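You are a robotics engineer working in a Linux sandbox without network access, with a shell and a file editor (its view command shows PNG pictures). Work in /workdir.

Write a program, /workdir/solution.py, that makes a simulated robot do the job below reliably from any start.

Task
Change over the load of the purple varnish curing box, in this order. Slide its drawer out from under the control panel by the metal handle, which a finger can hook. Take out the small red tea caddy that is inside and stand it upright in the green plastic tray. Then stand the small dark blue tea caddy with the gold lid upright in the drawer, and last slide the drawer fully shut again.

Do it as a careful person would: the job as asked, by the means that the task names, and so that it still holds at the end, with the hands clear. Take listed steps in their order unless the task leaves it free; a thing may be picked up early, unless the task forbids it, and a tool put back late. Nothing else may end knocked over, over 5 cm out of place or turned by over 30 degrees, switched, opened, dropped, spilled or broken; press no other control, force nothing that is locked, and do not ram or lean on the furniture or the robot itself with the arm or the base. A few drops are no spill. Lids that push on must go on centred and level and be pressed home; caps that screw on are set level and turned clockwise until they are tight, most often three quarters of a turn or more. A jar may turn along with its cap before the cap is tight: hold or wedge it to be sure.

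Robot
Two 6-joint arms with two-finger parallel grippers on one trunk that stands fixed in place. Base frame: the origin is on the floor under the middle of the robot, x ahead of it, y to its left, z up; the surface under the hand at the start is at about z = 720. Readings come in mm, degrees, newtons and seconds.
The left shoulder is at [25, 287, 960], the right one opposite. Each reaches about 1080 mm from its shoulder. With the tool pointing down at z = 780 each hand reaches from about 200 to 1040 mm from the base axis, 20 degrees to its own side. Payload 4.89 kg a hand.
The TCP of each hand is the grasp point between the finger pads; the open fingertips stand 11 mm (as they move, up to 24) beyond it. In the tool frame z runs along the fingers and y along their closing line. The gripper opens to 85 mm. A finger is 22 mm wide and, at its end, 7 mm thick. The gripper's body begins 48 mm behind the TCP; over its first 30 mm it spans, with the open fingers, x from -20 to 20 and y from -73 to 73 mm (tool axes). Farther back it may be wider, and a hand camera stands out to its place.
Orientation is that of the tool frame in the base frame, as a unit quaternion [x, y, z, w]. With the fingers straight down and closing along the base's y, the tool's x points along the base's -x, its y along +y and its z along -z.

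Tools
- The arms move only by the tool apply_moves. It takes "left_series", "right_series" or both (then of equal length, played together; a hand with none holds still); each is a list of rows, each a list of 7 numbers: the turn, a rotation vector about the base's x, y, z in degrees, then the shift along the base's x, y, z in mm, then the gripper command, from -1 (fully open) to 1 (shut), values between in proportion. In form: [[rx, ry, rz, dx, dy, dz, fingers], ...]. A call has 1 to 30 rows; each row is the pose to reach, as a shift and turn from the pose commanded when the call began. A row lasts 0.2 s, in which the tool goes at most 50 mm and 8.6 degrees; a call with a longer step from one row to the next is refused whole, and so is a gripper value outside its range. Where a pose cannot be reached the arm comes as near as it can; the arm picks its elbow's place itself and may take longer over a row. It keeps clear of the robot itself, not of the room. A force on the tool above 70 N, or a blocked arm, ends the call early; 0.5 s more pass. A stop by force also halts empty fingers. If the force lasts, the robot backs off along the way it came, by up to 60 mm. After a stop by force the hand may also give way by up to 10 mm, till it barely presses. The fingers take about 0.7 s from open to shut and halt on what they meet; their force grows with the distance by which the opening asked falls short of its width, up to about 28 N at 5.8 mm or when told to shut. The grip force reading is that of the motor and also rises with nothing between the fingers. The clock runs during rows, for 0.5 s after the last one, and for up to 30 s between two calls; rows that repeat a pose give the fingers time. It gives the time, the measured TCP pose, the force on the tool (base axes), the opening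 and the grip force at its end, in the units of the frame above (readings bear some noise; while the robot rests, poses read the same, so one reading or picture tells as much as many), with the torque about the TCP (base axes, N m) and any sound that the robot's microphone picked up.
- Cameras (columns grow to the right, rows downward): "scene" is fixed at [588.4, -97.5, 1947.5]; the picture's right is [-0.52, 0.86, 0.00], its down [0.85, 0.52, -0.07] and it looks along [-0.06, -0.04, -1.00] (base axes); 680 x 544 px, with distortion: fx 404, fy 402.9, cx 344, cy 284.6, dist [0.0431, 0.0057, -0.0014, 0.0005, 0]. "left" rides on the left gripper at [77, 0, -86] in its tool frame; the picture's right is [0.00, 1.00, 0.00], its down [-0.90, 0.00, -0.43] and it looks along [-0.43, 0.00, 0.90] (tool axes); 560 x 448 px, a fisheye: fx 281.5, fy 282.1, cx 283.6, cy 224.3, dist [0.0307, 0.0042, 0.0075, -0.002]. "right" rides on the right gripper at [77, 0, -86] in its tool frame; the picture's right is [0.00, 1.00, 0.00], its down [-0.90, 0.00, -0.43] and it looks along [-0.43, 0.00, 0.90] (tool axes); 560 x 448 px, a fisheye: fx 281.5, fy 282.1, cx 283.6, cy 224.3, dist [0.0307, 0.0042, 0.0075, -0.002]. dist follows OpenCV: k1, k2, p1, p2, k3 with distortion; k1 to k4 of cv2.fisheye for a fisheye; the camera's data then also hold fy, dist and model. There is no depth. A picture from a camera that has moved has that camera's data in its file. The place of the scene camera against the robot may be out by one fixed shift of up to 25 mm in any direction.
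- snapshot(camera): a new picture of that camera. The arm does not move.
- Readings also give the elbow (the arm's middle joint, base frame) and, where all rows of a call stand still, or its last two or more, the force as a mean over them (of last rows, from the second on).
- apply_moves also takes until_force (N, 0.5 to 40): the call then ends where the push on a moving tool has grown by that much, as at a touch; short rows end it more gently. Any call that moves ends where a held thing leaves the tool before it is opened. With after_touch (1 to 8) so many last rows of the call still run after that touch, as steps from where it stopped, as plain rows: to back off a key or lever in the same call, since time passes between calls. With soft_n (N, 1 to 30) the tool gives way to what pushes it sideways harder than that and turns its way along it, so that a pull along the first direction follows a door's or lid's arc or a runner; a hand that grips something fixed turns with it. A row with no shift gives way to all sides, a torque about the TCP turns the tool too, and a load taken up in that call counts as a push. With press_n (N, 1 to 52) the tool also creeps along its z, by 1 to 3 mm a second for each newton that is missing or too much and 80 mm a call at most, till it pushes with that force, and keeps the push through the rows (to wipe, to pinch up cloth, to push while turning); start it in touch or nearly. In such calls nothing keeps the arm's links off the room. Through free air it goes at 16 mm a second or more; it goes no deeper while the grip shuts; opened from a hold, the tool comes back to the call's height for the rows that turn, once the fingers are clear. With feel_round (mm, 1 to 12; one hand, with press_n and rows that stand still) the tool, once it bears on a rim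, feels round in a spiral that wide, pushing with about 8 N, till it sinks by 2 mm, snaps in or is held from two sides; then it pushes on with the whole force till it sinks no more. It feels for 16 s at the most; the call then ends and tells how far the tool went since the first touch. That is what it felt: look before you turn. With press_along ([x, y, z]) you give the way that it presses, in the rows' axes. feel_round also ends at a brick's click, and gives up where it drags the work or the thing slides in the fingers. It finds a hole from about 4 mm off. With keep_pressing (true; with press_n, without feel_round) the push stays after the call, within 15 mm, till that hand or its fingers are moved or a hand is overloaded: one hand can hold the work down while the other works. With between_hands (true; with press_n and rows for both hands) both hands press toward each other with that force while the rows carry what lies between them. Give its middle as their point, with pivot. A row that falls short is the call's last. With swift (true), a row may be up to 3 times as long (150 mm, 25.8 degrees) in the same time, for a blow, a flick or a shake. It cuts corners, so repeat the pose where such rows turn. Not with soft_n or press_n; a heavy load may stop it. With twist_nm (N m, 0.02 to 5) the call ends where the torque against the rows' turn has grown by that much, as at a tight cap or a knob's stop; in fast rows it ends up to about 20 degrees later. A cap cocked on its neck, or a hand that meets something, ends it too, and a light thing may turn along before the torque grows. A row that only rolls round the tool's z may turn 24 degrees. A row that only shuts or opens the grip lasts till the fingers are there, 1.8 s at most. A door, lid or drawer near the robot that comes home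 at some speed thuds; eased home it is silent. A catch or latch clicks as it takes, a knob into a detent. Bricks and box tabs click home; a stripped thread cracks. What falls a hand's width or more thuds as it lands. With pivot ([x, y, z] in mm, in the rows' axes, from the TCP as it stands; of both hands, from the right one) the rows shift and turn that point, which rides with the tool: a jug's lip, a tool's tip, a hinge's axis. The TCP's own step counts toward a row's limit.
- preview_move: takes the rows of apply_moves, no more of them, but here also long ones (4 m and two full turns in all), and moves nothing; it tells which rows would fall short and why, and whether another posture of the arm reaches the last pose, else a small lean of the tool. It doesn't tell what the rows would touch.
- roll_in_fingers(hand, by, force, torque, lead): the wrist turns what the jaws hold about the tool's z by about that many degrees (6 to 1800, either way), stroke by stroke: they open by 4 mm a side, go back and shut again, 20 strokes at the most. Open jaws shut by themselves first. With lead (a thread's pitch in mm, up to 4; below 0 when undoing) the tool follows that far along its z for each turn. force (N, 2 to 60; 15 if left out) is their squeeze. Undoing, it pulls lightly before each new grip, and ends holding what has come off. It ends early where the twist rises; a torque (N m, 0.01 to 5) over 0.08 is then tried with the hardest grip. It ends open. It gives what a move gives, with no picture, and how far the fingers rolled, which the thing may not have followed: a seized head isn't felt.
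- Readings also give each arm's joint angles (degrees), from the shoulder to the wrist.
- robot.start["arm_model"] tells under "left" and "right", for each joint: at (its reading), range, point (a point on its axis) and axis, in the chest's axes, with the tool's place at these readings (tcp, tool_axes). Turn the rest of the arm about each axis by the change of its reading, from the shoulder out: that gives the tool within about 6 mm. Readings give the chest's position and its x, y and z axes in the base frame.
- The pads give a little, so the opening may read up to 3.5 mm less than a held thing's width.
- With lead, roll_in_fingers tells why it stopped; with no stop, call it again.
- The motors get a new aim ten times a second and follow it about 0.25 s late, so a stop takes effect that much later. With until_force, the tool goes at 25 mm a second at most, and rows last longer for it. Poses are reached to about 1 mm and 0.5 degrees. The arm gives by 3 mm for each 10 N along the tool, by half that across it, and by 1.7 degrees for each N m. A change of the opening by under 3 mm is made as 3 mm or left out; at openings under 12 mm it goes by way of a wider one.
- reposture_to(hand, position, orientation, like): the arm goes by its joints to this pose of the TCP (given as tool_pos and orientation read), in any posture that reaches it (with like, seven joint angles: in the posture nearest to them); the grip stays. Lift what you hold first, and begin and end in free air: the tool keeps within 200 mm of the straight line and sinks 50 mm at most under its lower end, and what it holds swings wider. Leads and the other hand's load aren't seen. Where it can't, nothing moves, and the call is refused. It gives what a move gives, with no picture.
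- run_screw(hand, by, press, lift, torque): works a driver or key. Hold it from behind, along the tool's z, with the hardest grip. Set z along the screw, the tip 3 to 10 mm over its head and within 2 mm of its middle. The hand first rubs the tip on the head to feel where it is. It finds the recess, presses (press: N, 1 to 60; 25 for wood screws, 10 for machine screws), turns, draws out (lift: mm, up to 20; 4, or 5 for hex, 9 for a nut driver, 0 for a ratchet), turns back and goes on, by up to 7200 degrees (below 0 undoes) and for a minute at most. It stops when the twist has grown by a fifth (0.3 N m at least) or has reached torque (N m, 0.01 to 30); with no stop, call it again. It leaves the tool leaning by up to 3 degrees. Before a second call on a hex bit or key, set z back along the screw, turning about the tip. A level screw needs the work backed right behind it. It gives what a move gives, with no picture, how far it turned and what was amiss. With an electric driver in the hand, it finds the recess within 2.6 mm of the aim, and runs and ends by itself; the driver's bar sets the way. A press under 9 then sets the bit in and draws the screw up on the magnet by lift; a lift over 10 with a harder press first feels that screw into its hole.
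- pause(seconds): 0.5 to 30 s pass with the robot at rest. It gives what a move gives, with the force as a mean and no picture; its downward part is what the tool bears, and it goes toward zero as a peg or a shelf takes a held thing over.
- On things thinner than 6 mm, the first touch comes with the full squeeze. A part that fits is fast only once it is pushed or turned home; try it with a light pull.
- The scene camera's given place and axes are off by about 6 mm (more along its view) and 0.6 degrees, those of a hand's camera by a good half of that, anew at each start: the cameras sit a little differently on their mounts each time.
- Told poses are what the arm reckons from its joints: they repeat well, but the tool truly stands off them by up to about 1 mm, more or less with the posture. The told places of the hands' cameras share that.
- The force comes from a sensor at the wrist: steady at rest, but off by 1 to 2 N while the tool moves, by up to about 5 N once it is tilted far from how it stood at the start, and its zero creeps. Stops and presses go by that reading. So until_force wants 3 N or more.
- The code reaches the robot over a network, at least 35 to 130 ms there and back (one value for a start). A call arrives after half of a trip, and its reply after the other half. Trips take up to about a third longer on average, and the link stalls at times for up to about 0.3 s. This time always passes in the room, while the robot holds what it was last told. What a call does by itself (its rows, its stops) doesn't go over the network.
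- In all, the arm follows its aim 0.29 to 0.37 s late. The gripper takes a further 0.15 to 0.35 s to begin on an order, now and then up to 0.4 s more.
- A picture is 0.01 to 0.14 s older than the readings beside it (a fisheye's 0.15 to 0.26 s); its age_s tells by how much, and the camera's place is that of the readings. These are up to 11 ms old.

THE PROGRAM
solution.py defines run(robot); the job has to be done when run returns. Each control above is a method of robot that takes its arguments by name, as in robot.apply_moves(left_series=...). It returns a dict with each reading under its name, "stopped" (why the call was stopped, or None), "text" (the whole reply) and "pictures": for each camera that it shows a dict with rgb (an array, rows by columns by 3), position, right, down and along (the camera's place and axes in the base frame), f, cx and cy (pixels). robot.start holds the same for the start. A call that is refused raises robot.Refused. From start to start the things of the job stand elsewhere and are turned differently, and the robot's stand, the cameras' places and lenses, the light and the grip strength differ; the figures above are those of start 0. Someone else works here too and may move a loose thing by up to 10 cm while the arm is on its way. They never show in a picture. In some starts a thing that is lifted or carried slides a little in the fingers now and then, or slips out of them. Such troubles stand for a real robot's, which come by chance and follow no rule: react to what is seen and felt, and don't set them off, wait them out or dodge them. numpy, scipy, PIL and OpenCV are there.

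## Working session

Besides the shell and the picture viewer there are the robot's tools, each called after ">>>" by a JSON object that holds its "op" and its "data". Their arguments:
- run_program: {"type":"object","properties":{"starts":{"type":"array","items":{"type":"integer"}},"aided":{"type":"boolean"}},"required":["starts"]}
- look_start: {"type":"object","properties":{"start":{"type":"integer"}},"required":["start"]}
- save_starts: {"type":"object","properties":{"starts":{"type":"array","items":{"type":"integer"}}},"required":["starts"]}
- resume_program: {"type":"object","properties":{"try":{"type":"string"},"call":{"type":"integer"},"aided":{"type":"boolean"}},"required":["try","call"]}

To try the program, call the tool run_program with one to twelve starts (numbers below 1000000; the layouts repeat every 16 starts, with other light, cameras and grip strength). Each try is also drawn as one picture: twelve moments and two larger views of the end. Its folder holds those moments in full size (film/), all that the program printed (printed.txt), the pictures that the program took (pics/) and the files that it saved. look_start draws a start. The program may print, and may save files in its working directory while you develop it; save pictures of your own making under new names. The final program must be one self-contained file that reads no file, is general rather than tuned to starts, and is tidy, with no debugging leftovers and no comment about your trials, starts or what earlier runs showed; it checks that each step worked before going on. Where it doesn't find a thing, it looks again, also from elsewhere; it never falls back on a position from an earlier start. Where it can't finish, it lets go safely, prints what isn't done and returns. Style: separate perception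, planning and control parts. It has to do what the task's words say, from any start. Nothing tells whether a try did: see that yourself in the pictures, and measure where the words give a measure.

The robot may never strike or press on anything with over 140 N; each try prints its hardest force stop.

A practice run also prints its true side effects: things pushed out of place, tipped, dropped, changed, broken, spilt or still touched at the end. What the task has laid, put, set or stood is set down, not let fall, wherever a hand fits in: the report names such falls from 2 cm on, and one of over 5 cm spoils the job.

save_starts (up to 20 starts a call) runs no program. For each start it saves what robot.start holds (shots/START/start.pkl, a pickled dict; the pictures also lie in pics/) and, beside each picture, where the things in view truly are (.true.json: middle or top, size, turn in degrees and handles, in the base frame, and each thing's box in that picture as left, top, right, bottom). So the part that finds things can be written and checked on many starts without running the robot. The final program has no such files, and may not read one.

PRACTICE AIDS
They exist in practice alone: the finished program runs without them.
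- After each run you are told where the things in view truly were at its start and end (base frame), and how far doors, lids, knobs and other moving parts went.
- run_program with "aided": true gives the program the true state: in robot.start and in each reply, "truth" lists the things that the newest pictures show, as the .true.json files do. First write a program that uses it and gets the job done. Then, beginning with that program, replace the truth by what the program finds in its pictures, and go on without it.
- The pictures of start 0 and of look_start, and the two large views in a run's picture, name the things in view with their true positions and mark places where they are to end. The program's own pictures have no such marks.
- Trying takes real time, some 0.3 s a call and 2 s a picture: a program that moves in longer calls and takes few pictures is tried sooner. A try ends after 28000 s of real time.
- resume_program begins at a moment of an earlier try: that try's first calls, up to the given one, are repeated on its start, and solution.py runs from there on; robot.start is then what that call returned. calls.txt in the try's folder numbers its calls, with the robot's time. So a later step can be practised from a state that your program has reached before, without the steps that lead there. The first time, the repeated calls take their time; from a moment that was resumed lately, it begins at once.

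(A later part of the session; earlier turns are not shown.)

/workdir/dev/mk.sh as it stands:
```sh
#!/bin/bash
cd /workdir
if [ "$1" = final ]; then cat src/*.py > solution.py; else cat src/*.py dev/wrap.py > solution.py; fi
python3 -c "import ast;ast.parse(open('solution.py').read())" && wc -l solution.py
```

>>> {"op": "run_program", "data": {"starts": [28,29,30,31,32,33,34,35,36,37,38,39]}}

```text
start 28: the program ran to its end; ended at 240 s after 110 calls; force stops 0; side effects: none; picture: runs/014_start28/film.png
truly, at the start (base frame, mm): varnish curing box drawer middle [1060.0, 50.0, 775.0], slid to 0.0 (shut 0.0, open 200.0); small tea caddy middle [1123.0, -32.0, 770.0], turned -36.0 degrees; pass tray top [383.0, 47.0, 724.0], turned 8.0 degrees; small tea caddy middle [931.0, -577.0, 738.0], turned 60.0 degrees; foam pad middle [570.0, 330.0, 728.0]; empty bobbin middle [650.0, -112.0, 733.0], turned 97.0 degrees; empty bobbin middle [650.0, 58.0, 733.0], turned -24.0 degrees; passed tray middle [383.0, 47.0, 755.0], turned 8.0 degrees; empty bobbin middle [650.0, -27.0, 733.0], turned -172.0 degrees; reject tray middle [350.0, 430.0, 755.0], turned -92.0 degrees
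truly, at the end (base frame, mm): varnish curing box drawer middle [1060.0, 50.0, 775.0], slid to 0.0 (shut 0.0, open 200.0); small tea caddy middle [405.0, 19.0, 742.0], turned -31.0 degrees; pass tray top [383.0, 47.0, 724.0], turned 8.0 degrees; small tea caddy middle [1036.0, 51.0, 770.0], turned 60.0 degrees; reject tray middle [350.0, 430.0, 755.0], turned -92.0 degrees; drawer gift box middle [620.0, 550.0, 745.0], turned -90.0 degrees; gift box drawer middle [618.0, 550.0, 736.0], slid to 0.0 (shut 0.0, open 90.0); foam pad middle [570.0, 330.0, 728.0]
truly, parts that move: varnish curing box drawer slides from 0 (shut) to 200 (open) mm: 0 at the start, 0 to 200 on the way, 0 at the end; gift box drawer slides from 0 (shut) to 90 (open) mm: 0 at the start, 0 to 0 on the way, 0 at the end; ribbon winder crank turns from 0 (shut) to 360 (open) degrees: 0 at the start, 0 to 0 on the way, 0 at the end; ribbon winder zero button slides from 0 (shut) to 5 (open) mm: -0 at the start, -0 to -0 on the way, -0 at the end; varnish curing box power switch turns from 0 (shut) to 90 (open) degrees: 0 at the start, 0 to 0 on the way, 0 at the end; ribbon winder bobbin cup turns from 0 (shut) to 360 (open) degrees: 0 at the start, 0 to 0 on the way, 0 at the end; varnish curing box start button slides from 0 (shut) to 5 (open) mm: -0 at the start, -0 to -0 on the way, -0 at the end
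Done: finding the box and the tray.
Done: opening the drawer.
Done: standing the red caddy in the tray.
Done: standing the blue caddy in the drawer.
Done: shutting the drawer.

start 29: the program ran to its end; ended at 255 s after 110 calls; force stops 0; side effects: none; picture: runs/014_start29/film.png
truly, at the start (base frame, mm): varnish curing box drawer middle [1110.0, 50.0, 775.0], slid to 0.0 (shut 0.0, open 200.0); pass tray top [366.0, 116.0, 724.0], turned -156.0 degrees; small tea caddy middle [687.0, -344.0, 738.0], turned -58.0 degrees; empty bobbin middle [658.0, 220.0, 733.0], turned -24.0 degrees; foam pad middle [620.0, 330.0, 728.0]; empty bobbin middle [658.0, 135.0, 733.0], turned -172.0 degrees; empty bobbin middle [658.0, 50.0, 733.0], turned 97.0 degrees; passed tray middle [366.0, 116.0, 755.0], turned -156.0 degrees; reject tray middle [400.0, 430.0, 755.0], turned -92.0 degrees; drawer gift box middle [670.0, 550.0, 745.0], turned -90.0 degrees; ribbon winder crank middle [923.0, 385.0, 820.0], turned to 0.0 degrees (shut 0.0, open 360.0); gift box drawer middle [668.0, 550.0, 736.0], slid to 0.0 (shut 0.0, open 90.0); ribbon winder zero button middle [854.0, 490.0, 758.0], slid to -0.0 (shut 0.0, open 5.0)
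truly, at the end (base frame, mm): varnish curing box drawer middle [1110.0, 50.0, 775.0], slid to 0.0 (shut 0.0, open 200.0); small tea caddy middle [350.0, 113.0, 742.0], turned -77.0 degrees; pass tray top [366.0, 116.0, 724.0], turned -156.0 degrees; reject tray middle [400.0, 430.0, 755.0], turned -92.0 degrees; drawer gift box middle [670.0, 550.0, 745.0], turned -90.0 degrees; gift box drawer middle [668.0, 550.0, 736.0], slid to 0.0 (shut 0.0, open 90.0)
truly, parts that move: varnish curing box drawer slides from 0 (shut) to 200 (open) mm: 0 at the start, 0 to 200 on the way, 0 at the end; ribbon winder crank turns from 0 (shut) to 360 (open) degrees: 0 at the start, 0 to 0 on the way, 0 at the end; gift box drawer slides from 0 (shut) to 90 (open) mm: 0 at the start, 0 to 0 on the way, 0 at the end; ribbon winder zero button slides from 0 (shut) to 5 (open) mm: -0 at the start, -0 to -0 on the way, -0 at the end; varnish curing box power switch turns from 0 (shut) to 90 (open) degrees: 0 at the start, 0 to 0 on the way, 0 at the end; varnish curing box start button slides from 0 (shut) to 5 (open) mm: -0 at the start, -0 to -0 on the way, -0 at the end; ribbon winder bobbin cup turns from 0 (shut) to 360 (open) degrees: 0 at the start, 0 to 0 on the way, 0 at the end
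Done: finding the box and the tray.
Done: opening the drawer.
Done: standing the red caddy in the tray.
Done: standing the blue caddy in the drawer.
Done: shutting the drawer.

start 30: the program ran to its end; ended at 248 s after 111 calls; force stops 0; side effects: none; picture: runs/014_start30/film.png
truly, at the start (base frame, mm): varnish curing box drawer middle [1060.0, 50.0, 775.0], slid to 0.0 (shut 0.0, open 200.0); small tea caddy middle [1154.0, 56.0, 770.0], turned -126.0 degrees; pass tray top [410.0, 106.0, 724.0], turned -157.0 degrees; small tea caddy middle [1008.0, -504.0, 738.0], turned -130.0 degrees; foam pad middle [570.0, 330.0, 728.0]; empty bobbin middle [732.0, 220.0, 733.0], turned -24.0 degrees; ribbon winder crank middle [873.0, 385.0, 820.0], turned to 0.0 degrees (shut 0.0, open 360.0); empty bobbin middle [732.0, 135.0, 733.0], turned -172.0 degrees; ribbon winder zero button middle [804.0, 490.0, 758.0], slid to -0.0 (shut 0.0, open 5.0); drawer gift box middle [620.0, 550.0, 745.0], turned -90.0 degrees; gift box drawer middle [618.0, 550.0, 736.0], slid to 0.0 (shut 0.0, open 90.0); empty bobbin middle [732.0, 50.0, 733.0], turned 97.0 degrees; varnish curing box power switch middle [978.0, 170.0, 895.0], turned to 0.0 degrees (shut 0.0, open 90.0); passed tray middle [410.0, 106.0, 755.0], turned -157.0 degrees; reject tray middle [350.0, 430.0, 755.0], turned -92.0 degrees; varnish curing box start button middle [984.0, 90.0, 902.0], slid to -0.0 (shut 0.0, open 5.0)
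truly, at the end (base frame, mm): varnish curing box drawer middle [1060.0, 50.0, 775.0], slid to 0.0 (shut 0.0, open 200.0); small tea caddy middle [428.0, 83.0, 742.0], turned -141.0 degrees; pass tray top [410.0, 106.0, 724.0], turned -157.0 degrees; small tea caddy middle [1091.0, 52.0, 770.0], turned -70.0 degrees; reject tray middle [350.0, 430.0, 755.0], turned -92.0 degrees; drawer gift box middle [620.0, 550.0, 745.0], turned -90.0 degrees; gift box drawer middle [618.0, 550.0, 736.0], slid to 0.0 (shut 0.0, open 90.0); gift box lid middle [510.0, 780.0, 736.0], turned -91.0 degrees; foam pad middle [570.0, 330.0, 728.0]
truly, parts that move: varnish curing box drawer slides from 0 (shut) to 200 (open) mm: 0 at the start, 0 to 200 on the way, 0 at the end; ribbon winder crank turns from 0 (shut) to 360 (open) degrees: 0 at the start, 0 to 0 on the way, 0 at the end; ribbon winder zero button slides from 0 (shut) to 5 (open) mm: -0 at the start, -0 to -0 on the way, -0 at the end; gift box drawer slides from 0 (shut) to 90 (open) mm: 0 at the start, 0 to 0 on the way, 0 at the end; varnish curing box power switch turns from 0 (shut) to 90 (open) degrees: 0 at the start, 0 to 0 on the way, 0 at the end; varnish curing box start button slides from 0 (shut) to 5 (open) mm: -0 at the start, -0 to -0 on the way, -0 at the end; ribbon winder bobbin cup turns from 0 (shut) to 360 (open) degrees: 0 at the start, 0 to 0 on the way, 0 at the end
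Done: finding the box and the tray.
Done: opening the drawer.
Done: standing the red caddy in the tray.
Done: standing the blue caddy in the drawer.
Done: shutting the drawer.

start 31: the program ran to its end; ended at 267 s after 123 calls; force stops 0; side effects: none; picture: runs/014_start31/film.png
truly, at the start (base frame, mm): varnish curing box drawer middle [1060.0, 0.0, 775.0], slid to 0.0 (shut 0.0, open 200.0); small tea caddy middle [1051.0, 76.0, 770.0], turned -24.0 degrees; pass tray top [392.0, 43.0, 724.0], turned -151.0 degrees; small tea caddy middle [607.0, -365.0, 738.0], turned -123.0 degrees; varnish curing box drawer compartment top [1114.0, 0.0, 752.0], turned -90.0 degrees; foam pad middle [570.0, 280.0, 728.0]; empty bobbin middle [650.0, 69.0, 733.0], turned -24.0 degrees; reject tray middle [350.0, 380.0, 755.0], turned -92.0 degrees; ribbon winder crank middle [873.0, 335.0, 820.0], turned to 0.0 degrees (shut 0.0, open 360.0); passed tray middle [392.0, 43.0, 755.0], turned -151.0 degrees; drawer gift box middle [620.0, 500.0, 745.0], turned -90.0 degrees; gift box drawer middle [618.0, 500.0, 736.0], slid to 0.0 (shut 0.0, open 90.0); empty bobbin middle [650.0, -16.0, 733.0], turned -172.0 degrees; empty bobbin middle [650.0, -101.0, 733.0], turned 97.0 degrees; ribbon winder zero button middle [804.0, 440.0, 758.0], slid to -0.0 (shut 0.0, open 5.0)
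truly, at the end (base frame, mm): varnish curing box drawer middle [1060.0, 0.0, 775.0], slid to 0.0 (shut 0.0, open 200.0); small tea caddy middle [379.0, 44.0, 742.0], turned -23.0 degrees; pass tray top [392.0, 43.0, 724.0], turned -151.0 degrees; reject tray middle [350.0, 380.0, 755.0], turned -92.0 degrees; gift box lid middle [510.0, 730.0, 736.0], turned -91.0 degrees; drawer gift box middle [620.0, 500.0, 745.0], turned -90.0 degrees; gift box drawer middle [618.0, 500.0, 736.0], slid to 0.0 (shut 0.0, open 90.0)
truly, parts that move: varnish curing box drawer slides from 0 (shut) to 200 (open) mm: 0 at the start, 0 to 200 on the way, 0 at the end; ribbon winder crank turns from 0 (shut) to 360 (open) degrees: 0 at the start, 0 to 0 on the way, 0 at the end; gift box drawer slides from 0 (shut) to 90 (open) mm: 0 at the start, 0 to 0 on the way, 0 at the end; ribbon winder zero button slides from 0 (shut) to 5 (open) mm: -0 at the start, -0 to -0 on the way, -0 at the end; varnish curing box power switch turns from 0 (shut) to 90 (open) degrees: 0 at the start, 0 to 0 on the way, 0 at the end; ribbon winder bobbin cup turns from 0 (shut) to 360 (open) degrees: 0 at the start, 0 to 0 on the way, 0 at the end; varnish curing box start button slides from 0 (shut) to 5 (open) mm: -0 at the start, -0 to -0 on the way, -0 at the end
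Done: finding the box and the tray.
Done: opening the drawer.
Done: standing the red caddy in the tray.
Setback: what the right hand held slipped from its fingers.
Done: standing the blue caddy in the drawer.
Done: shutting the drawer.

start 32: the program ran to its end; ended at 287 s after 120 calls; force stops 0; side effects: none; picture: runs/014_start32/film.png
truly, at the start (base frame, mm): varnish curing box drawer middle [1110.0, 50.0, 775.0], slid to 0.0 (shut 0.0, open 200.0); pass tray top [328.0, 11.0, 724.0], turned -86.0 degrees; small tea caddy middle [948.0, -352.0, 738.0], turned 148.0 degrees; foam pad middle [620.0, 330.0, 728.0]; empty bobbin middle [620.0, 220.0, 733.0], turned -24.0 degrees; empty bobbin middle [620.0, 135.0, 733.0], turned -172.0 degrees; ribbon winder crank middle [923.0, 385.0, 820.0], turned to 0.0 degrees (shut 0.0, open 360.0); empty bobbin middle [620.0, 50.0, 733.0], turned 97.0 degrees; drawer gift box middle [670.0, 550.0, 745.0], turned -90.0 degrees; ribbon winder zero button middle [854.0, 490.0, 758.0], slid to -0.0 (shut 0.0, open 5.0); gift box drawer middle [668.0, 550.0, 736.0], slid to 0.0 (shut 0.0, open 90.0); reject tray middle [400.0, 430.0, 755.0], turned -92.0 degrees; varnish curing box power switch middle [1028.0, 170.0, 895.0], turned to 0.0 degrees (shut 0.0, open 90.0); varnish curing box start button middle [1034.0, 90.0, 902.0], slid to -0.0 (shut 0.0, open 5.0)
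truly, at the end (base frame, mm): varnish curing box drawer middle [1110.0, 50.0, 775.0], slid to 0.0 (shut 0.0, open 200.0); small tea caddy middle [326.0, -42.0, 742.0], turned 45.0 degrees; pass tray top [328.0, 11.0, 724.0], turned -86.0 degrees; small tea caddy middle [1090.0, 4.0, 770.0], turned 149.0 degrees; reject tray middle [400.0, 430.0, 755.0], turned -92.0 degrees; gift box lid middle [560.0, 780.0, 736.0], turned -91.0 degrees; drawer gift box middle [670.0, 550.0, 745.0], turned -90.0 degrees; gift box drawer middle [668.0, 550.0, 736.0], slid to 0.0 (shut 0.0, open 90.0)
truly, parts that move: varnish curing box drawer slides from 0 (shut) to 200 (open) mm: 0 at the start, 0 to 200 on the way, 0 at the end; ribbon winder crank turns from 0 (shut) to 360 (open) degrees: 0 at the start, 0 to 0 on the way, 0 at the end; ribbon winder zero button slides from 0 (shut) to 5 (open) mm: -0 at the start, -0 to -0 on the way, -0 at the end; gift box drawer slides from 0 (shut) to 90 (open) mm: 0 at the start, 0 to 0 on the way, 0 at the end; varnish curing box power switch turns from 0 (shut) to 90 (open) degrees: 0 at the start, 0 to 0 on the way, 0 at the end; varnish curing box start button slides from 0 (shut) to 5 (open) mm: -0 at the start, -0 to -0 on the way, -0 at the end; ribbon winder bobbin cup turns from 0 (shut) to 360 (open) degrees: 0 at the start, 0 to 0 on the way, 0 at the end
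Done: finding the box and the tray.
Done: opening the drawer.
Done: standing the red caddy in the tray.
Setback: the blue caddy has been moved.
Done: standing the blue caddy in the drawer.
Done: shutting the drawer.

start 33: the program ran to its end; ended at 285 s after 121 calls; force stops 0; side effects: none; picture: runs/014_start33/film.png
truly, at the start (base frame, mm): varnish curing box drawer middle [1110.0, 50.0, 775.0], slid to 0.0 (shut 0.0, open 200.0); pass tray top [390.0, 49.0, 724.0], turned 70.0 degrees; small tea caddy middle [657.0, -482.0, 738.0], turned -162.0 degrees; empty bobbin middle [608.0, 220.0, 733.0], turned -24.0 degrees; foam pad middle [620.0, 330.0, 728.0]; empty bobbin middle [608.0, 135.0, 733.0], turned -172.0 degrees; empty bobbin middle [608.0, 50.0, 733.0], turned 97.0 degrees; reject tray middle [400.0, 430.0, 755.0], turned -92.0 degrees; passed tray middle [390.0, 49.0, 755.0], turned 70.0 degrees; ribbon winder crank middle [923.0, 385.0, 820.0], turned to 0.0 degrees (shut 0.0, open 360.0); drawer gift box middle [670.0, 550.0, 745.0], turned -90.0 degrees; gift box drawer middle [668.0, 550.0, 736.0], slid to 0.0 (shut 0.0, open 90.0)
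truly, at the end (base frame, mm): varnish curing box drawer middle [1110.0, 50.0, 775.0], slid to -0.0 (shut 0.0, open 200.0); small tea caddy middle [423.0, 25.0, 742.0], turned -17.0 degrees; pass tray top [390.0, 49.0, 724.0], turned 70.0 degrees; small tea caddy middle [1089.0, 2.0, 770.0], turned -162.0 degrees; reject tray middle [400.0, 430.0, 755.0], turned -92.0 degrees; gift box lid middle [560.0, 780.0, 736.0], turned -91.0 degrees; drawer gift box middle [670.0, 550.0, 745.0], turned -90.0 degrees; gift box drawer middle [668.0, 550.0, 736.0], slid to 0.0 (shut 0.0, open 90.0)
truly, parts that move: varnish curing box drawer slides from 0 (shut) to 200 (open) mm: 0 at the start, 0 to 200 on the way, -0 at the end; ribbon winder crank turns from 0 (shut) to 360 (open) degrees: 0 at the start, 0 to 0 on the way, 0 at the end; gift box drawer slides from 0 (shut) to 90 (open) mm: 0 at the start, 0 to 0 on the way, 0 at the end; ribbon winder zero button slides from 0 (shut) to 5 (open) mm: -0 at the start, -0 to -0 on the way, -0 at the end; varnish curing box power switch turns from 0 (shut) to 90 (open) degrees: 0 at the start, 0 to 0 on the way, 0 at the end; ribbon winder bobbin cup turns from 0 (shut) to 360 (open) degrees: 0 at the start, 0 to 0 on the way, 0 at the end; varnish curing box start button slides from 0 (shut) to 5 (open) mm: -0 at the start, -0 to -0 on the way, -0 at the end
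Done: finding the box and the tray.
Done: opening the drawer.
Done: standing the red caddy in the tray.
Setback: the blue caddy has been moved.
Done: standing the blue caddy in the drawer.
Done: shutting the drawer.

start 34: the program ran to its end; ended at 250 s after 115 calls; force stops 0; side effects: none; picture: runs/014_start34/film.png
truly, at the start (base frame, mm): varnish curing box drawer middle [1060.0, 50.0, 775.0], slid to 0.0 (shut 0.0, open 200.0); small tea caddy middle [1021.0, -17.0, 770.0], turned -75.0 degrees; pass tray top [390.0, 17.0, 724.0], turned 96.0 degrees; small tea caddy middle [763.0, -404.0, 738.0], turned 114.0 degrees; ribbon winder crank middle [873.0, 385.0, 820.0], turned to 0.0 degrees (shut 0.0, open 360.0); foam pad middle [570.0, 330.0, 728.0]; empty bobbin middle [597.0, 220.0, 733.0], turned -24.0 degrees; ribbon winder zero button middle [804.0, 490.0, 758.0], slid to -0.0 (shut 0.0, open 5.0); varnish curing box power switch middle [978.0, 170.0, 895.0], turned to 0.0 degrees (shut 0.0, open 90.0); empty bobbin middle [597.0, 135.0, 733.0], turned -172.0 degrees; drawer gift box middle [620.0, 550.0, 745.0], turned -90.0 degrees; gift box drawer middle [618.0, 550.0, 736.0], slid to 0.0 (shut 0.0, open 90.0); ribbon winder bobbin cup middle [940.0, 500.0, 788.0], turned to 0.0 degrees (shut 0.0, open 360.0); varnish curing box start button middle [984.0, 90.0, 902.0], slid to -0.0 (shut 0.0, open 5.0); empty bobbin middle [597.0, 50.0, 733.0], turned 97.0 degrees; satin lining middle [1000.0, 290.0, 720.0], its own corners [[920.0, 230.0, 720.0], [1080.0, 230.0, 720.0], [1080.0, 350.0, 720.0], [920.0, 350.0, 720.0]], 100% lying open
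truly, at the end (base frame, mm): varnish curing box drawer middle [1060.0, 50.0, 775.0], slid to 0.0 (shut 0.0, open 200.0); small tea caddy middle [394.0, 16.0, 742.0], turned -75.0 degrees; pass tray top [390.0, 17.0, 724.0], turned 96.0 degrees; reject tray middle [350.0, 430.0, 755.0], turned -92.0 degrees; drawer gift box middle [620.0, 550.0, 745.0], turned -90.0 degrees; gift box drawer middle [618.0, 550.0, 736.0], slid to 0.0 (shut 0.0, open 90.0); foam pad middle [570.0, 330.0, 728.0]
truly, parts that move: varnish curing box drawer slides from 0 (shut) to 200 (open) mm: 0 at the start, 0 to 200 on the way, 0 at the end; ribbon winder crank turns from 0 (shut) to 360 (open) degrees: 0 at the start, 0 to 0 on the way, 0 at the end; ribbon winder zero button slides from 0 (shut) to 5 (open) mm: -0 at the start, -0 to -0 on the way, -0 at the end; varnish curing box power switch turns from 0 (shut) to 90 (open) degrees: 0 at the start, 0 to 0 on the way, 0 at the end; gift box drawer slides from 0 (shut) to 90 (open) mm: 0 at the start, 0 to 0 on the way, 0 at the end; ribbon winder bobbin cup turns from 0 (shut) to 360 (open) degrees: 0 at the start, 0 to 0 on the way, 0 at the end; varnish curing box start button slides from 0 (shut) to 5 (open) mm: -0 at the start, -0 to -0 on the way, -0 at the end
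Done: finding the box and the tray.
Done: opening the drawer.
Done: standing the red caddy in the tray.
Done: standing the blue caddy in the drawer.
Done: shutting the drawer.

start 35: the program ran to its end; ended at 258 s after 113 calls; force stops 0; side effects: none; picture: runs/014_start35/film.png
truly, at the start (base frame, mm): varnish curing box drawer middle [1060.0, 0.0, 775.0], slid to 0.0 (shut 0.0, open 200.0); small tea caddy middle [1020.0, -43.0, 770.0], turned 170.0 degrees; pass tray top [303.0, -77.0, 724.0], turned 92.0 degrees; small tea caddy middle [727.0, -352.0, 738.0], turned 118.0 degrees; empty bobbin middle [544.0, 170.0, 733.0], turned -24.0 degrees; empty bobbin middle [544.0, 85.0, 733.0], turned -172.0 degrees; foam pad middle [570.0, 280.0, 728.0]; empty bobbin middle [544.0, 0.0, 733.0], turned 97.0 degrees; ribbon winder crank middle [873.0, 335.0, 820.0], turned to 0.0 degrees (shut 0.0, open 360.0); varnish curing box power switch middle [978.0, 120.0, 895.0], turned to 0.0 degrees (shut 0.0, open 90.0); ribbon winder zero button middle [803.0, 440.0, 758.0], slid to -0.0 (shut 0.0, open 5.0); varnish curing box start button middle [983.0, 40.0, 902.0], slid to -0.0 (shut 0.0, open 5.0); drawer gift box middle [620.0, 500.0, 745.0], turned -90.0 degrees; gift box drawer middle [618.0, 500.0, 736.0], slid to 0.0 (shut 0.0, open 90.0); reject tray middle [350.0, 380.0, 755.0], turned -92.0 degrees
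truly, at the end (base frame, mm): varnish curing box drawer middle [1060.0, 0.0, 775.0], slid to 0.0 (shut 0.0, open 200.0); small tea caddy middle [320.0, -87.0, 742.0], turned 170.0 degrees; pass tray top [303.0, -77.0, 724.0], turned 92.0 degrees; reject tray middle [350.0, 380.0, 755.0], turned -92.0 degrees; gift box lid middle [510.0, 730.0, 736.0], turned -91.0 degrees; drawer gift box middle [620.0, 500.0, 745.0], turned -90.0 degrees; gift box drawer middle [618.0, 500.0, 736.0], slid to 0.0 (shut 0.0, open 90.0)
truly, parts that move: varnish curing box drawer slides from 0 (shut) to 200 (open) mm: 0 at the start, 0 to 200 on the way, 0 at the end; ribbon winder crank turns from 0 (shut) to 360 (open) degrees: 0 at the start, 0 to 0 on the way, 0 at the end; varnish curing box power switch turns from 0 (shut) to 90 (open) degrees: 0 at the start, 0 to 0 on the way, 0 at the end; ribbon winder zero button slides from 0 (shut) to 5 (open) mm: -0 at the start, -0 to -0 on the way, -0 at the end; varnish curing box start button slides from 0 (shut) to 5 (open) mm: -0 at the start, -0 to -0 on the way, -0 at the end; gift box drawer slides from 0 (shut) to 90 (open) mm: 0 at the start, 0 to 0 on the way, 0 at the end; ribbon winder bobbin cup turns from 0 (shut) to 360 (open) degrees: 0 at the start, 0 to 0 on the way, 0 at the end
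Done: finding the box and the tray.
Done: opening the drawer.
Done: standing the red caddy in the tray.
Done: standing the blue caddy in the drawer.
Done: shutting the drawer.

start 36: the program ran to its end; ended at 252 s after 111 calls; force stops 0; side effects: none; picture: runs/014_start36/film.png
truly, at the start (base frame, mm): varnish curing box drawer middle [1110.0, 50.0, 775.0], slid to 0.0 (shut 0.0, open 200.0); small tea caddy middle [1175.0, 15.0, 770.0], turned 21.0 degrees; pass tray top [345.0, 91.0, 724.0], turned 82.0 degrees; small tea caddy middle [524.0, -375.0, 738.0], turned -1.0 degrees; empty bobbin middle [565.0, 220.0, 733.0], turned -24.0 degrees; empty bobbin middle [565.0, 135.0, 733.0], turned -172.0 degrees; foam pad middle [620.0, 330.0, 728.0]; empty bobbin middle [565.0, 50.0, 733.0], turned 97.0 degrees; passed tray middle [345.0, 91.0, 755.0], turned 82.0 degrees; reject tray middle [400.0, 430.0, 755.0], turned -92.0 degrees; ribbon winder crank middle [923.0, 385.0, 820.0], turned to 0.0 degrees (shut 0.0, open 360.0)
truly, at the end (base frame, mm): varnish curing box drawer middle [1110.0, 50.0, 775.0], slid to 0.0 (shut 0.0, open 200.0); small tea caddy middle [379.0, 102.0, 742.0], turned 6.0 degrees; pass tray top [345.0, 91.0, 724.0], turned 81.0 degrees; small tea caddy middle [1089.0, 0.0, 770.0], turned -2.0 degrees; reject tray middle [400.0, 430.0, 755.0], turned -92.0 degrees; gift box lid middle [560.0, 780.0, 736.0], turned -91.0 degrees; drawer gift box middle [670.0, 550.0, 745.0], turned -90.0 degrees; gift box drawer middle [668.0, 550.0, 736.0], slid to 0.0 (shut 0.0, open 90.0)
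truly, parts that move: varnish curing box drawer slides from 0 (shut) to 200 (open) mm: 0 at the start, 0 to 200 on the way, 0 at the end; ribbon winder crank turns from 0 (shut) to 360 (open) degrees: 0 at the start, 0 to 0 on the way, 0 at the end; gift box drawer slides from 0 (shut) to 90 (open) mm: 0 at the start, 0 to 0 on the way, 0 at the end; ribbon winder zero button slides from 0 (shut) to 5 (open) mm: -0 at the start, -0 to -0 on the way, -0 at the end; varnish curing box power switch turns from 0 (shut) to 90 (open) degrees: 0 at the start, 0 to 0 on the way, 0 at the end; ribbon winder bobbin cup turns from 0 (shut) to 360 (open) degrees: 0 at the start, 0 to 0 on the way, 0 at the end; varnish curing box start button slides from 0 (shut) to 5 (open) mm: -0 at the start, -0 to -0 on the way, -0 at the end
Done: finding the box and the tray.
Done: opening the drawer.
Done: standing the red caddy in the tray.
Done: standing the blue caddy in the drawer.
Done: shutting the drawer.

start 37: the program ran to its end; ended at 256 s after 109 calls; force stops 0; side effects: none; picture: runs/014_start37/film.png
truly, at the start (base frame, mm): varnish curing box drawer middle [1060.0, 50.0, 775.0], slid to 0.0 (shut 0.0, open 200.0); pass tray top [412.0, 60.0, 724.0], turned 110.0 degrees; small tea caddy middle [800.0, -622.0, 738.0], turned -121.0 degrees; varnish curing box drawer compartment top [1114.0, 50.0, 752.0], turned -90.0 degrees; ribbon winder crank middle [873.0, 385.0, 820.0], turned to 0.0 degrees (shut 0.0, open 360.0); empty bobbin middle [650.0, 131.0, 733.0], turned -24.0 degrees; varnish curing box power switch middle [978.0, 170.0, 895.0], turned to 0.0 degrees (shut 0.0, open 90.0); foam pad middle [570.0, 330.0, 728.0];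 empty bobbin middle [650.0, 46.0, 733.0], turned -172.0 degrees; varnish curing box start button middle [984.0, 90.0, 902.0], slid to -0.0 (shut 0.0, open 5.0); ribbon winder zero button middle [804.0, 490.0, 758.0], slid to -0.0 (shut 0.0, open 5.0); empty bobbin middle [650.0, -39.0, 733.0], turned 97.0 degrees; satin lining middle [1000.0, 290.0, 720.0], its own corners [[920.0, 230.0, 720.0], [1080.0, 230.0, 720.0], [1080.0, 350.0, 720.0], [920.0, 350.0, 720.0]], 100% lying open; ribbon winder bobbin cup middle [940.0, 500.0, 788.0], turned to 0.0 degrees (shut 0.0, open 360.0); drawer gift box middle [620.0, 550.0, 745.0], turned -90.0 degrees; gift box drawer middle [618.0, 550.0, 736.0], slid to 0.0 (shut 0.0, open 90.0)
truly, at the end (base frame, mm): varnish curing box drawer middle [1060.0, 50.0, 775.0], slid to 0.0 (shut 0.0, open 200.0); small tea caddy middle [425.0, 15.0, 742.0], turned 97.0 degrees; pass tray top [412.0, 60.0, 724.0], turned 110.0 degrees; small tea caddy middle [1038.0, 50.0, 770.0], turned -121.0 degrees; reject tray middle [350.0, 430.0, 755.0], turned -92.0 degrees; drawer gift box middle [620.0, 550.0, 745.0], turned -90.0 degrees; gift box drawer middle [618.0, 550.0, 736.0], slid to 0.0 (shut 0.0, open 90.0); gift box lid middle [510.0, 780.0, 736.0], turned -91.0 degrees; foam pad middle [570.0, 330.0, 728.0]
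truly, parts that move: varnish curing box drawer slides from 0 (shut) to 200 (open) mm: 0 at the start, 0 to 200 on the way, 0 at the end; ribbon winder crank turns from 0 (shut) to 360 (open) degrees: 0 at the start, 0 to 0 on the way, 0 at the end; varnish curing box power switch turns from 0 (shut) to 90 (open) degrees: 0 at the start, 0 to 0 on the way, 0 at the end; varnish curing box start button slides from 0 (shut) to 5 (open) mm: -0 at the start, -0 to -0 on the way, -0 at the end; ribbon winder zero button slides from 0 (shut) to 5 (open) mm: -0 at the start, -0 to -0 on the way, -0 at the end; ribbon winder bobbin cup turns from 0 (shut) to 360 (open) degrees: 0 at the start, 0 to 0 on the way, 0 at the end; gift box drawer slides from 0 (shut) to 90 (open) mm: 0 at the start, 0 to 0 on the way, 0 at the end
Done: finding the box and the tray.
Done: opening the drawer.
Done: standing the red caddy in the tray.
Done: standing the blue caddy in the drawer.
Done: shutting the drawer.

start 38: the program ran to its end; ended at 250 s after 112 calls; force stops 0; side effects: none; picture: runs/014_start38/film.png
truly, at the start (base frame, mm): varnish curing box drawer middle [1060.0, 50.0, 775.0], slid to 0.0 (shut 0.0, open 200.0); pass tray top [363.0, 105.0, 724.0], turned -112.0 degrees; small tea caddy middle [803.0, -496.0, 738.0], turned -129.0 degrees; ribbon winder crank middle [873.0, 385.0, 820.0], turned to 0.0 degrees (shut 0.0, open 360.0); empty bobbin middle [583.0, 220.0, 733.0], turned -24.0 degrees; foam pad middle [570.0, 330.0, 728.0]; empty bobbin middle [583.0, 135.0, 733.0], turned -172.0 degrees; ribbon winder zero button middle [804.0, 490.0, 758.0], slid to -0.0 (shut 0.0, open 5.0); varnish curing box power switch middle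 [978.0, 170.0, 895.0], turned to 0.0 degrees (shut 0.0, open 90.0); drawer gift box middle [620.0, 550.0, 745.0], turned -90.0 degrees; gift box drawer middle [618.0, 550.0, 736.0], slid to 0.0 (shut 0.0, open 90.0); empty bobbin middle [583.0, 50.0, 733.0], turned 97.0 degrees; varnish curing box start button middle [984.0, 90.0, 902.0], slid to -0.0 (shut 0.0, open 5.0); ribbon winder bobbin cup middle [940.0, 500.0, 788.0], turned to 0.0 degrees (shut 0.0, open 360.0); satin lining middle [1000.0, 290.0, 720.0], its own corners [[920.0, 230.0, 720.0], [1080.0, 230.0, 720.0], [1080.0, 350.0, 720.0], [920.0, 350.0, 720.0]], 100% lying open; reject tray middle [350.0, 430.0, 755.0], turned -92.0 degrees
truly, at the end (base frame, mm): varnish curing box drawer middle [1060.0, 50.0, 775.0], slid to 0.0 (shut 0.0, open 200.0); small tea caddy middle [392.0, 91.0, 742.0], turned 158.0 degrees; pass tray top [363.0, 105.0, 724.0], turned -112.0 degrees; small tea caddy middle [1039.0, 51.0, 770.0], turned -130.0 degrees; reject tray middle [350.0, 430.0, 755.0], turned -92.0 degrees; drawer gift box middle [620.0, 550.0, 745.0], turned -90.0 degrees; foam pad middle [570.0, 330.0, 728.0]
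truly, parts that move: varnish curing box drawer slides from 0 (shut) to 200 (open) mm: 0 at the start, 0 to 200 on the way, 0 at the end; ribbon winder crank turns from 0 (shut) to 360 (open) degrees: 0 at the start, 0 to 0 on the way, 0 at the end; ribbon winder zero button slides from 0 (shut) to 5 (open) mm: -0 at the start, -0 to -0 on the way, -0 at the end; varnish curing box power switch turns from 0 (shut) to 90 (open) degrees: 0 at the start, 0 to 0 on the way, 0 at the end; gift box drawer slides from 0 (shut) to 90 (open) mm: 0 at the start, 0 to 0 on the way, 0 at the end; varnish curing box start button slides from 0 (shut) to 5 (open) mm: -0 at the start, -0 to -0 on the way, -0 at the end; ribbon winder bobbin cup turns from 0 (shut) to 360 (open) degrees: 0 at the start, 0 to 0 on the way, 0 at the end
Done: finding the box and the tray.
Done: opening the drawer.
Done: standing the red caddy in the tray.
Done: standing the blue caddy in the drawer.
Done: shutting the drawer.

start 39: the program ran to its end; ended at 282 s after 125 calls; force stops 0; side effects: none; picture: runs/014_start39/film.png
truly, at the start (base frame, mm): varnish curing box drawer middle [1010.0, 0.0, 775.0], slid to 0.0 (shut 0.0, open 200.0); small tea caddy middle [1059.0, -52.0, 770.0], turned -139.0 degrees; pass tray top [308.0, -71.0, 724.0], turned -83.0 degrees; small tea caddy middle [614.0, -530.0, 738.0], turned -75.0 degrees; empty bobbin middle [502.0, 85.0, 733.0], turned -172.0 degrees; empty bobbin middle [502.0, 170.0, 733.0], turned -24.0 degrees; empty bobbin middle [502.0, 0.0, 733.0], turned 97.0 degrees; varnish curing box power switch middle [928.0, 120.0, 895.0], turned to 0.0 degrees (shut 0.0, open 90.0); foam pad middle [520.0, 280.0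, 728.0]; varnish curing box start button middle [933.0, 40.0, 902.0], slid to -0.0 (shut 0.0, open 5.0); ribbon winder crank middle [823.0, 335.0, 820.0], turned to 0.0 degrees (shut 0.0, open 360.0); passed tray middle [308.0, -71.0, 755.0], turned -83.0 degrees; ribbon winder zero button middle [753.0, 440.0, 758.0], slid to -0.0 (shut 0.0, open 5.0)
truly, at the end (base frame, mm): varnish curing box drawer middle [1010.0, 0.0, 775.0], slid to 0.0 (shut 0.0, open 200.0); small tea caddy middle [298.0, -59.0, 742.0], turned -143.0 degrees; pass tray top [308.0, -71.0, 724.0], turned -83.0 degrees; small tea caddy middle [1042.0, 0.0, 770.0], turned -75.0 degrees; gift box lid middle [460.0, 730.0, 736.0], turned -91.0 degrees; drawer gift box middle [570.0, 500.0, 745.0], turned -90.0 degrees; reject tray middle [300.0, 380.0, 755.0], turned -92.0 degrees; gift box drawer middle [568.0, 500.0, 736.0], slid to 0.0 (shut 0.0, open 90.0); foam pad middle [520.0, 280.0, 728.0]
truly, parts that move: varnish curing box drawer slides from 0 (shut) to 200 (open) mm: 0 at the start, 0 to 200 on the way, 0 at the end; varnish curing box power switch turns from 0 (shut) to 90 (open) degrees: 0 at the start, 0 to 0 on the way, 0 at the end; varnish curing box start button slides from 0 (shut) to 5 (open) mm: -0 at the start, -0 to -0 on the way, -0 at the end; ribbon winder crank turns from 0 (shut) to 360 (open) degrees: 0 at the start, 0 to 0 on the way, 0 at the end; ribbon winder zero button slides from 0 (shut) to 5 (open) mm: -0 at the start, -0 to -0 on the way, -0 at the end; gift box drawer slides from 0 (shut) to 90 (open) mm: 0 at the start, 0 to 0 on the way, 0 at the end; ribbon winder bobbin cup turns from 0 (shut) to 360 (open) degrees: 0 at the start, 0 to 0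 on the way, 0 at the end
Done: finding the box and the tray.
Done: opening the drawer.
Done: standing the red caddy in the tray.
Setback: what the right hand held slipped from its fingers.
Done: standing the blue caddy in the drawer.
Done: shutting the drawer.
```

```bash
cd /workdir && ls runs/014_start29 runs/014_start29/pics runs/014_start29/film | head -70; cat > dev/mont.py <<'EOF'
import sys, glob, cv2, numpy as np
run, starts = sys.argv[1], sys.argv[2:]
tiles = []
for s in starts:
    ps = sorted(glob.glob(f'runs/{run}_start{s}/pics/*.png'))
    for p in ps[-3:]:
        im = cv2.resize(cv2.imread(p), (400, 320))
        cv2.putText(im, f"{s} {p.split('/')[-1]}", (5, 20), 0, 0.6, (0, 0, 255), 2)
        tiles.append(im)
rows = [np.hstack(tiles[i:i+3]) for i in range(0, len(tiles), 3)]
cv2.imwrite('dev/v.png', np.vstack(rows))
EOF
python3 dev/mont.py 014 29 31 34 35
```

```text
runs/014_start29:
calls.txt
film
film.png
pics
printed.txt
solution.py

runs/014_start29/film:
00_0s.png
01_17s.png
02_35s.png
03_46s.png
04_68s.png
05_91s.png
06_113s.png
07_141s.png
08_172s.png
09_192s.png
10_229s.png
11_255s.png

runs/014_start29/pics:
000_left.json
000_left.png
000_right.json
000_right.png
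000_scene.json
000_scene.png
004_scene.json
004_scene.png
008_left.json
008_left.png
010_left.json
010_left.png
012_left.json
012_left.png
039_left.json
039_left.png
042_left.json
042_left.png
045_left.json
045_left.png
049_left.json
049_left.png
061_left.json
061_left.png
072_left.json
072_left.png
075_scene.json
075_scene.png
077_right.json
077_right.png
080_right.json
080_right.png
084_right.json
084_right.png
104_right.json
104_right.png
110_left.json
110_left.png
134_left.json
134_left.png
```

View /workdir/dev/v.png

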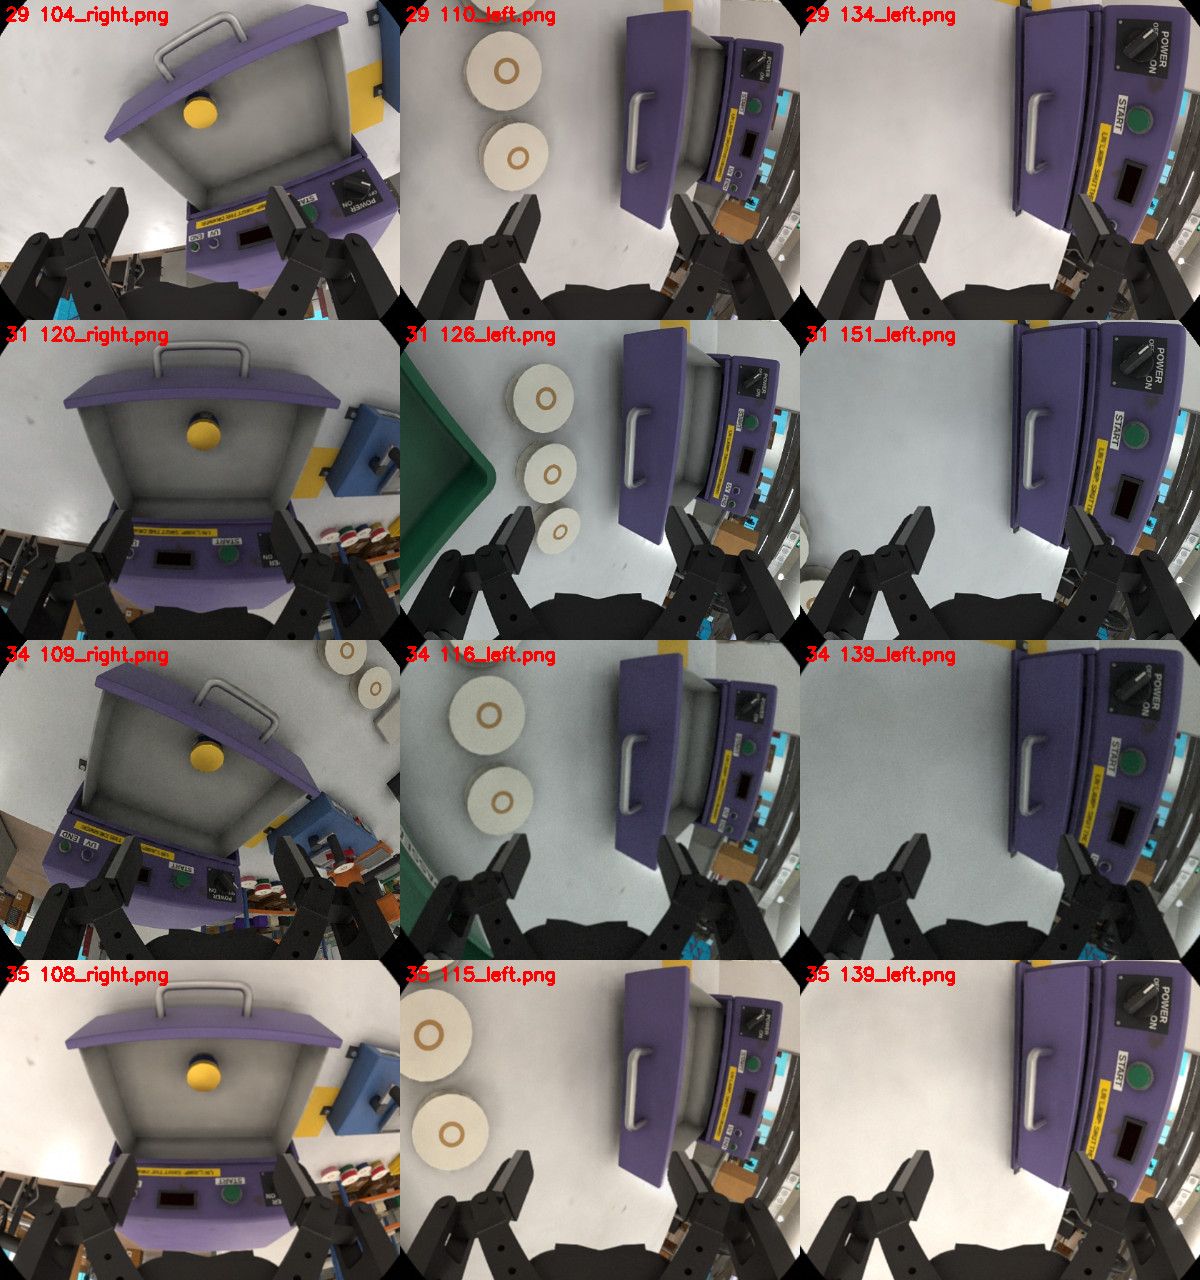

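```bash
cd /workdir && cp solution.py dev/final_v4.py && rm -rf src_v4 && cp -r src src_v4 && dev/mk.sh
```

```text
1683 solution.py
```

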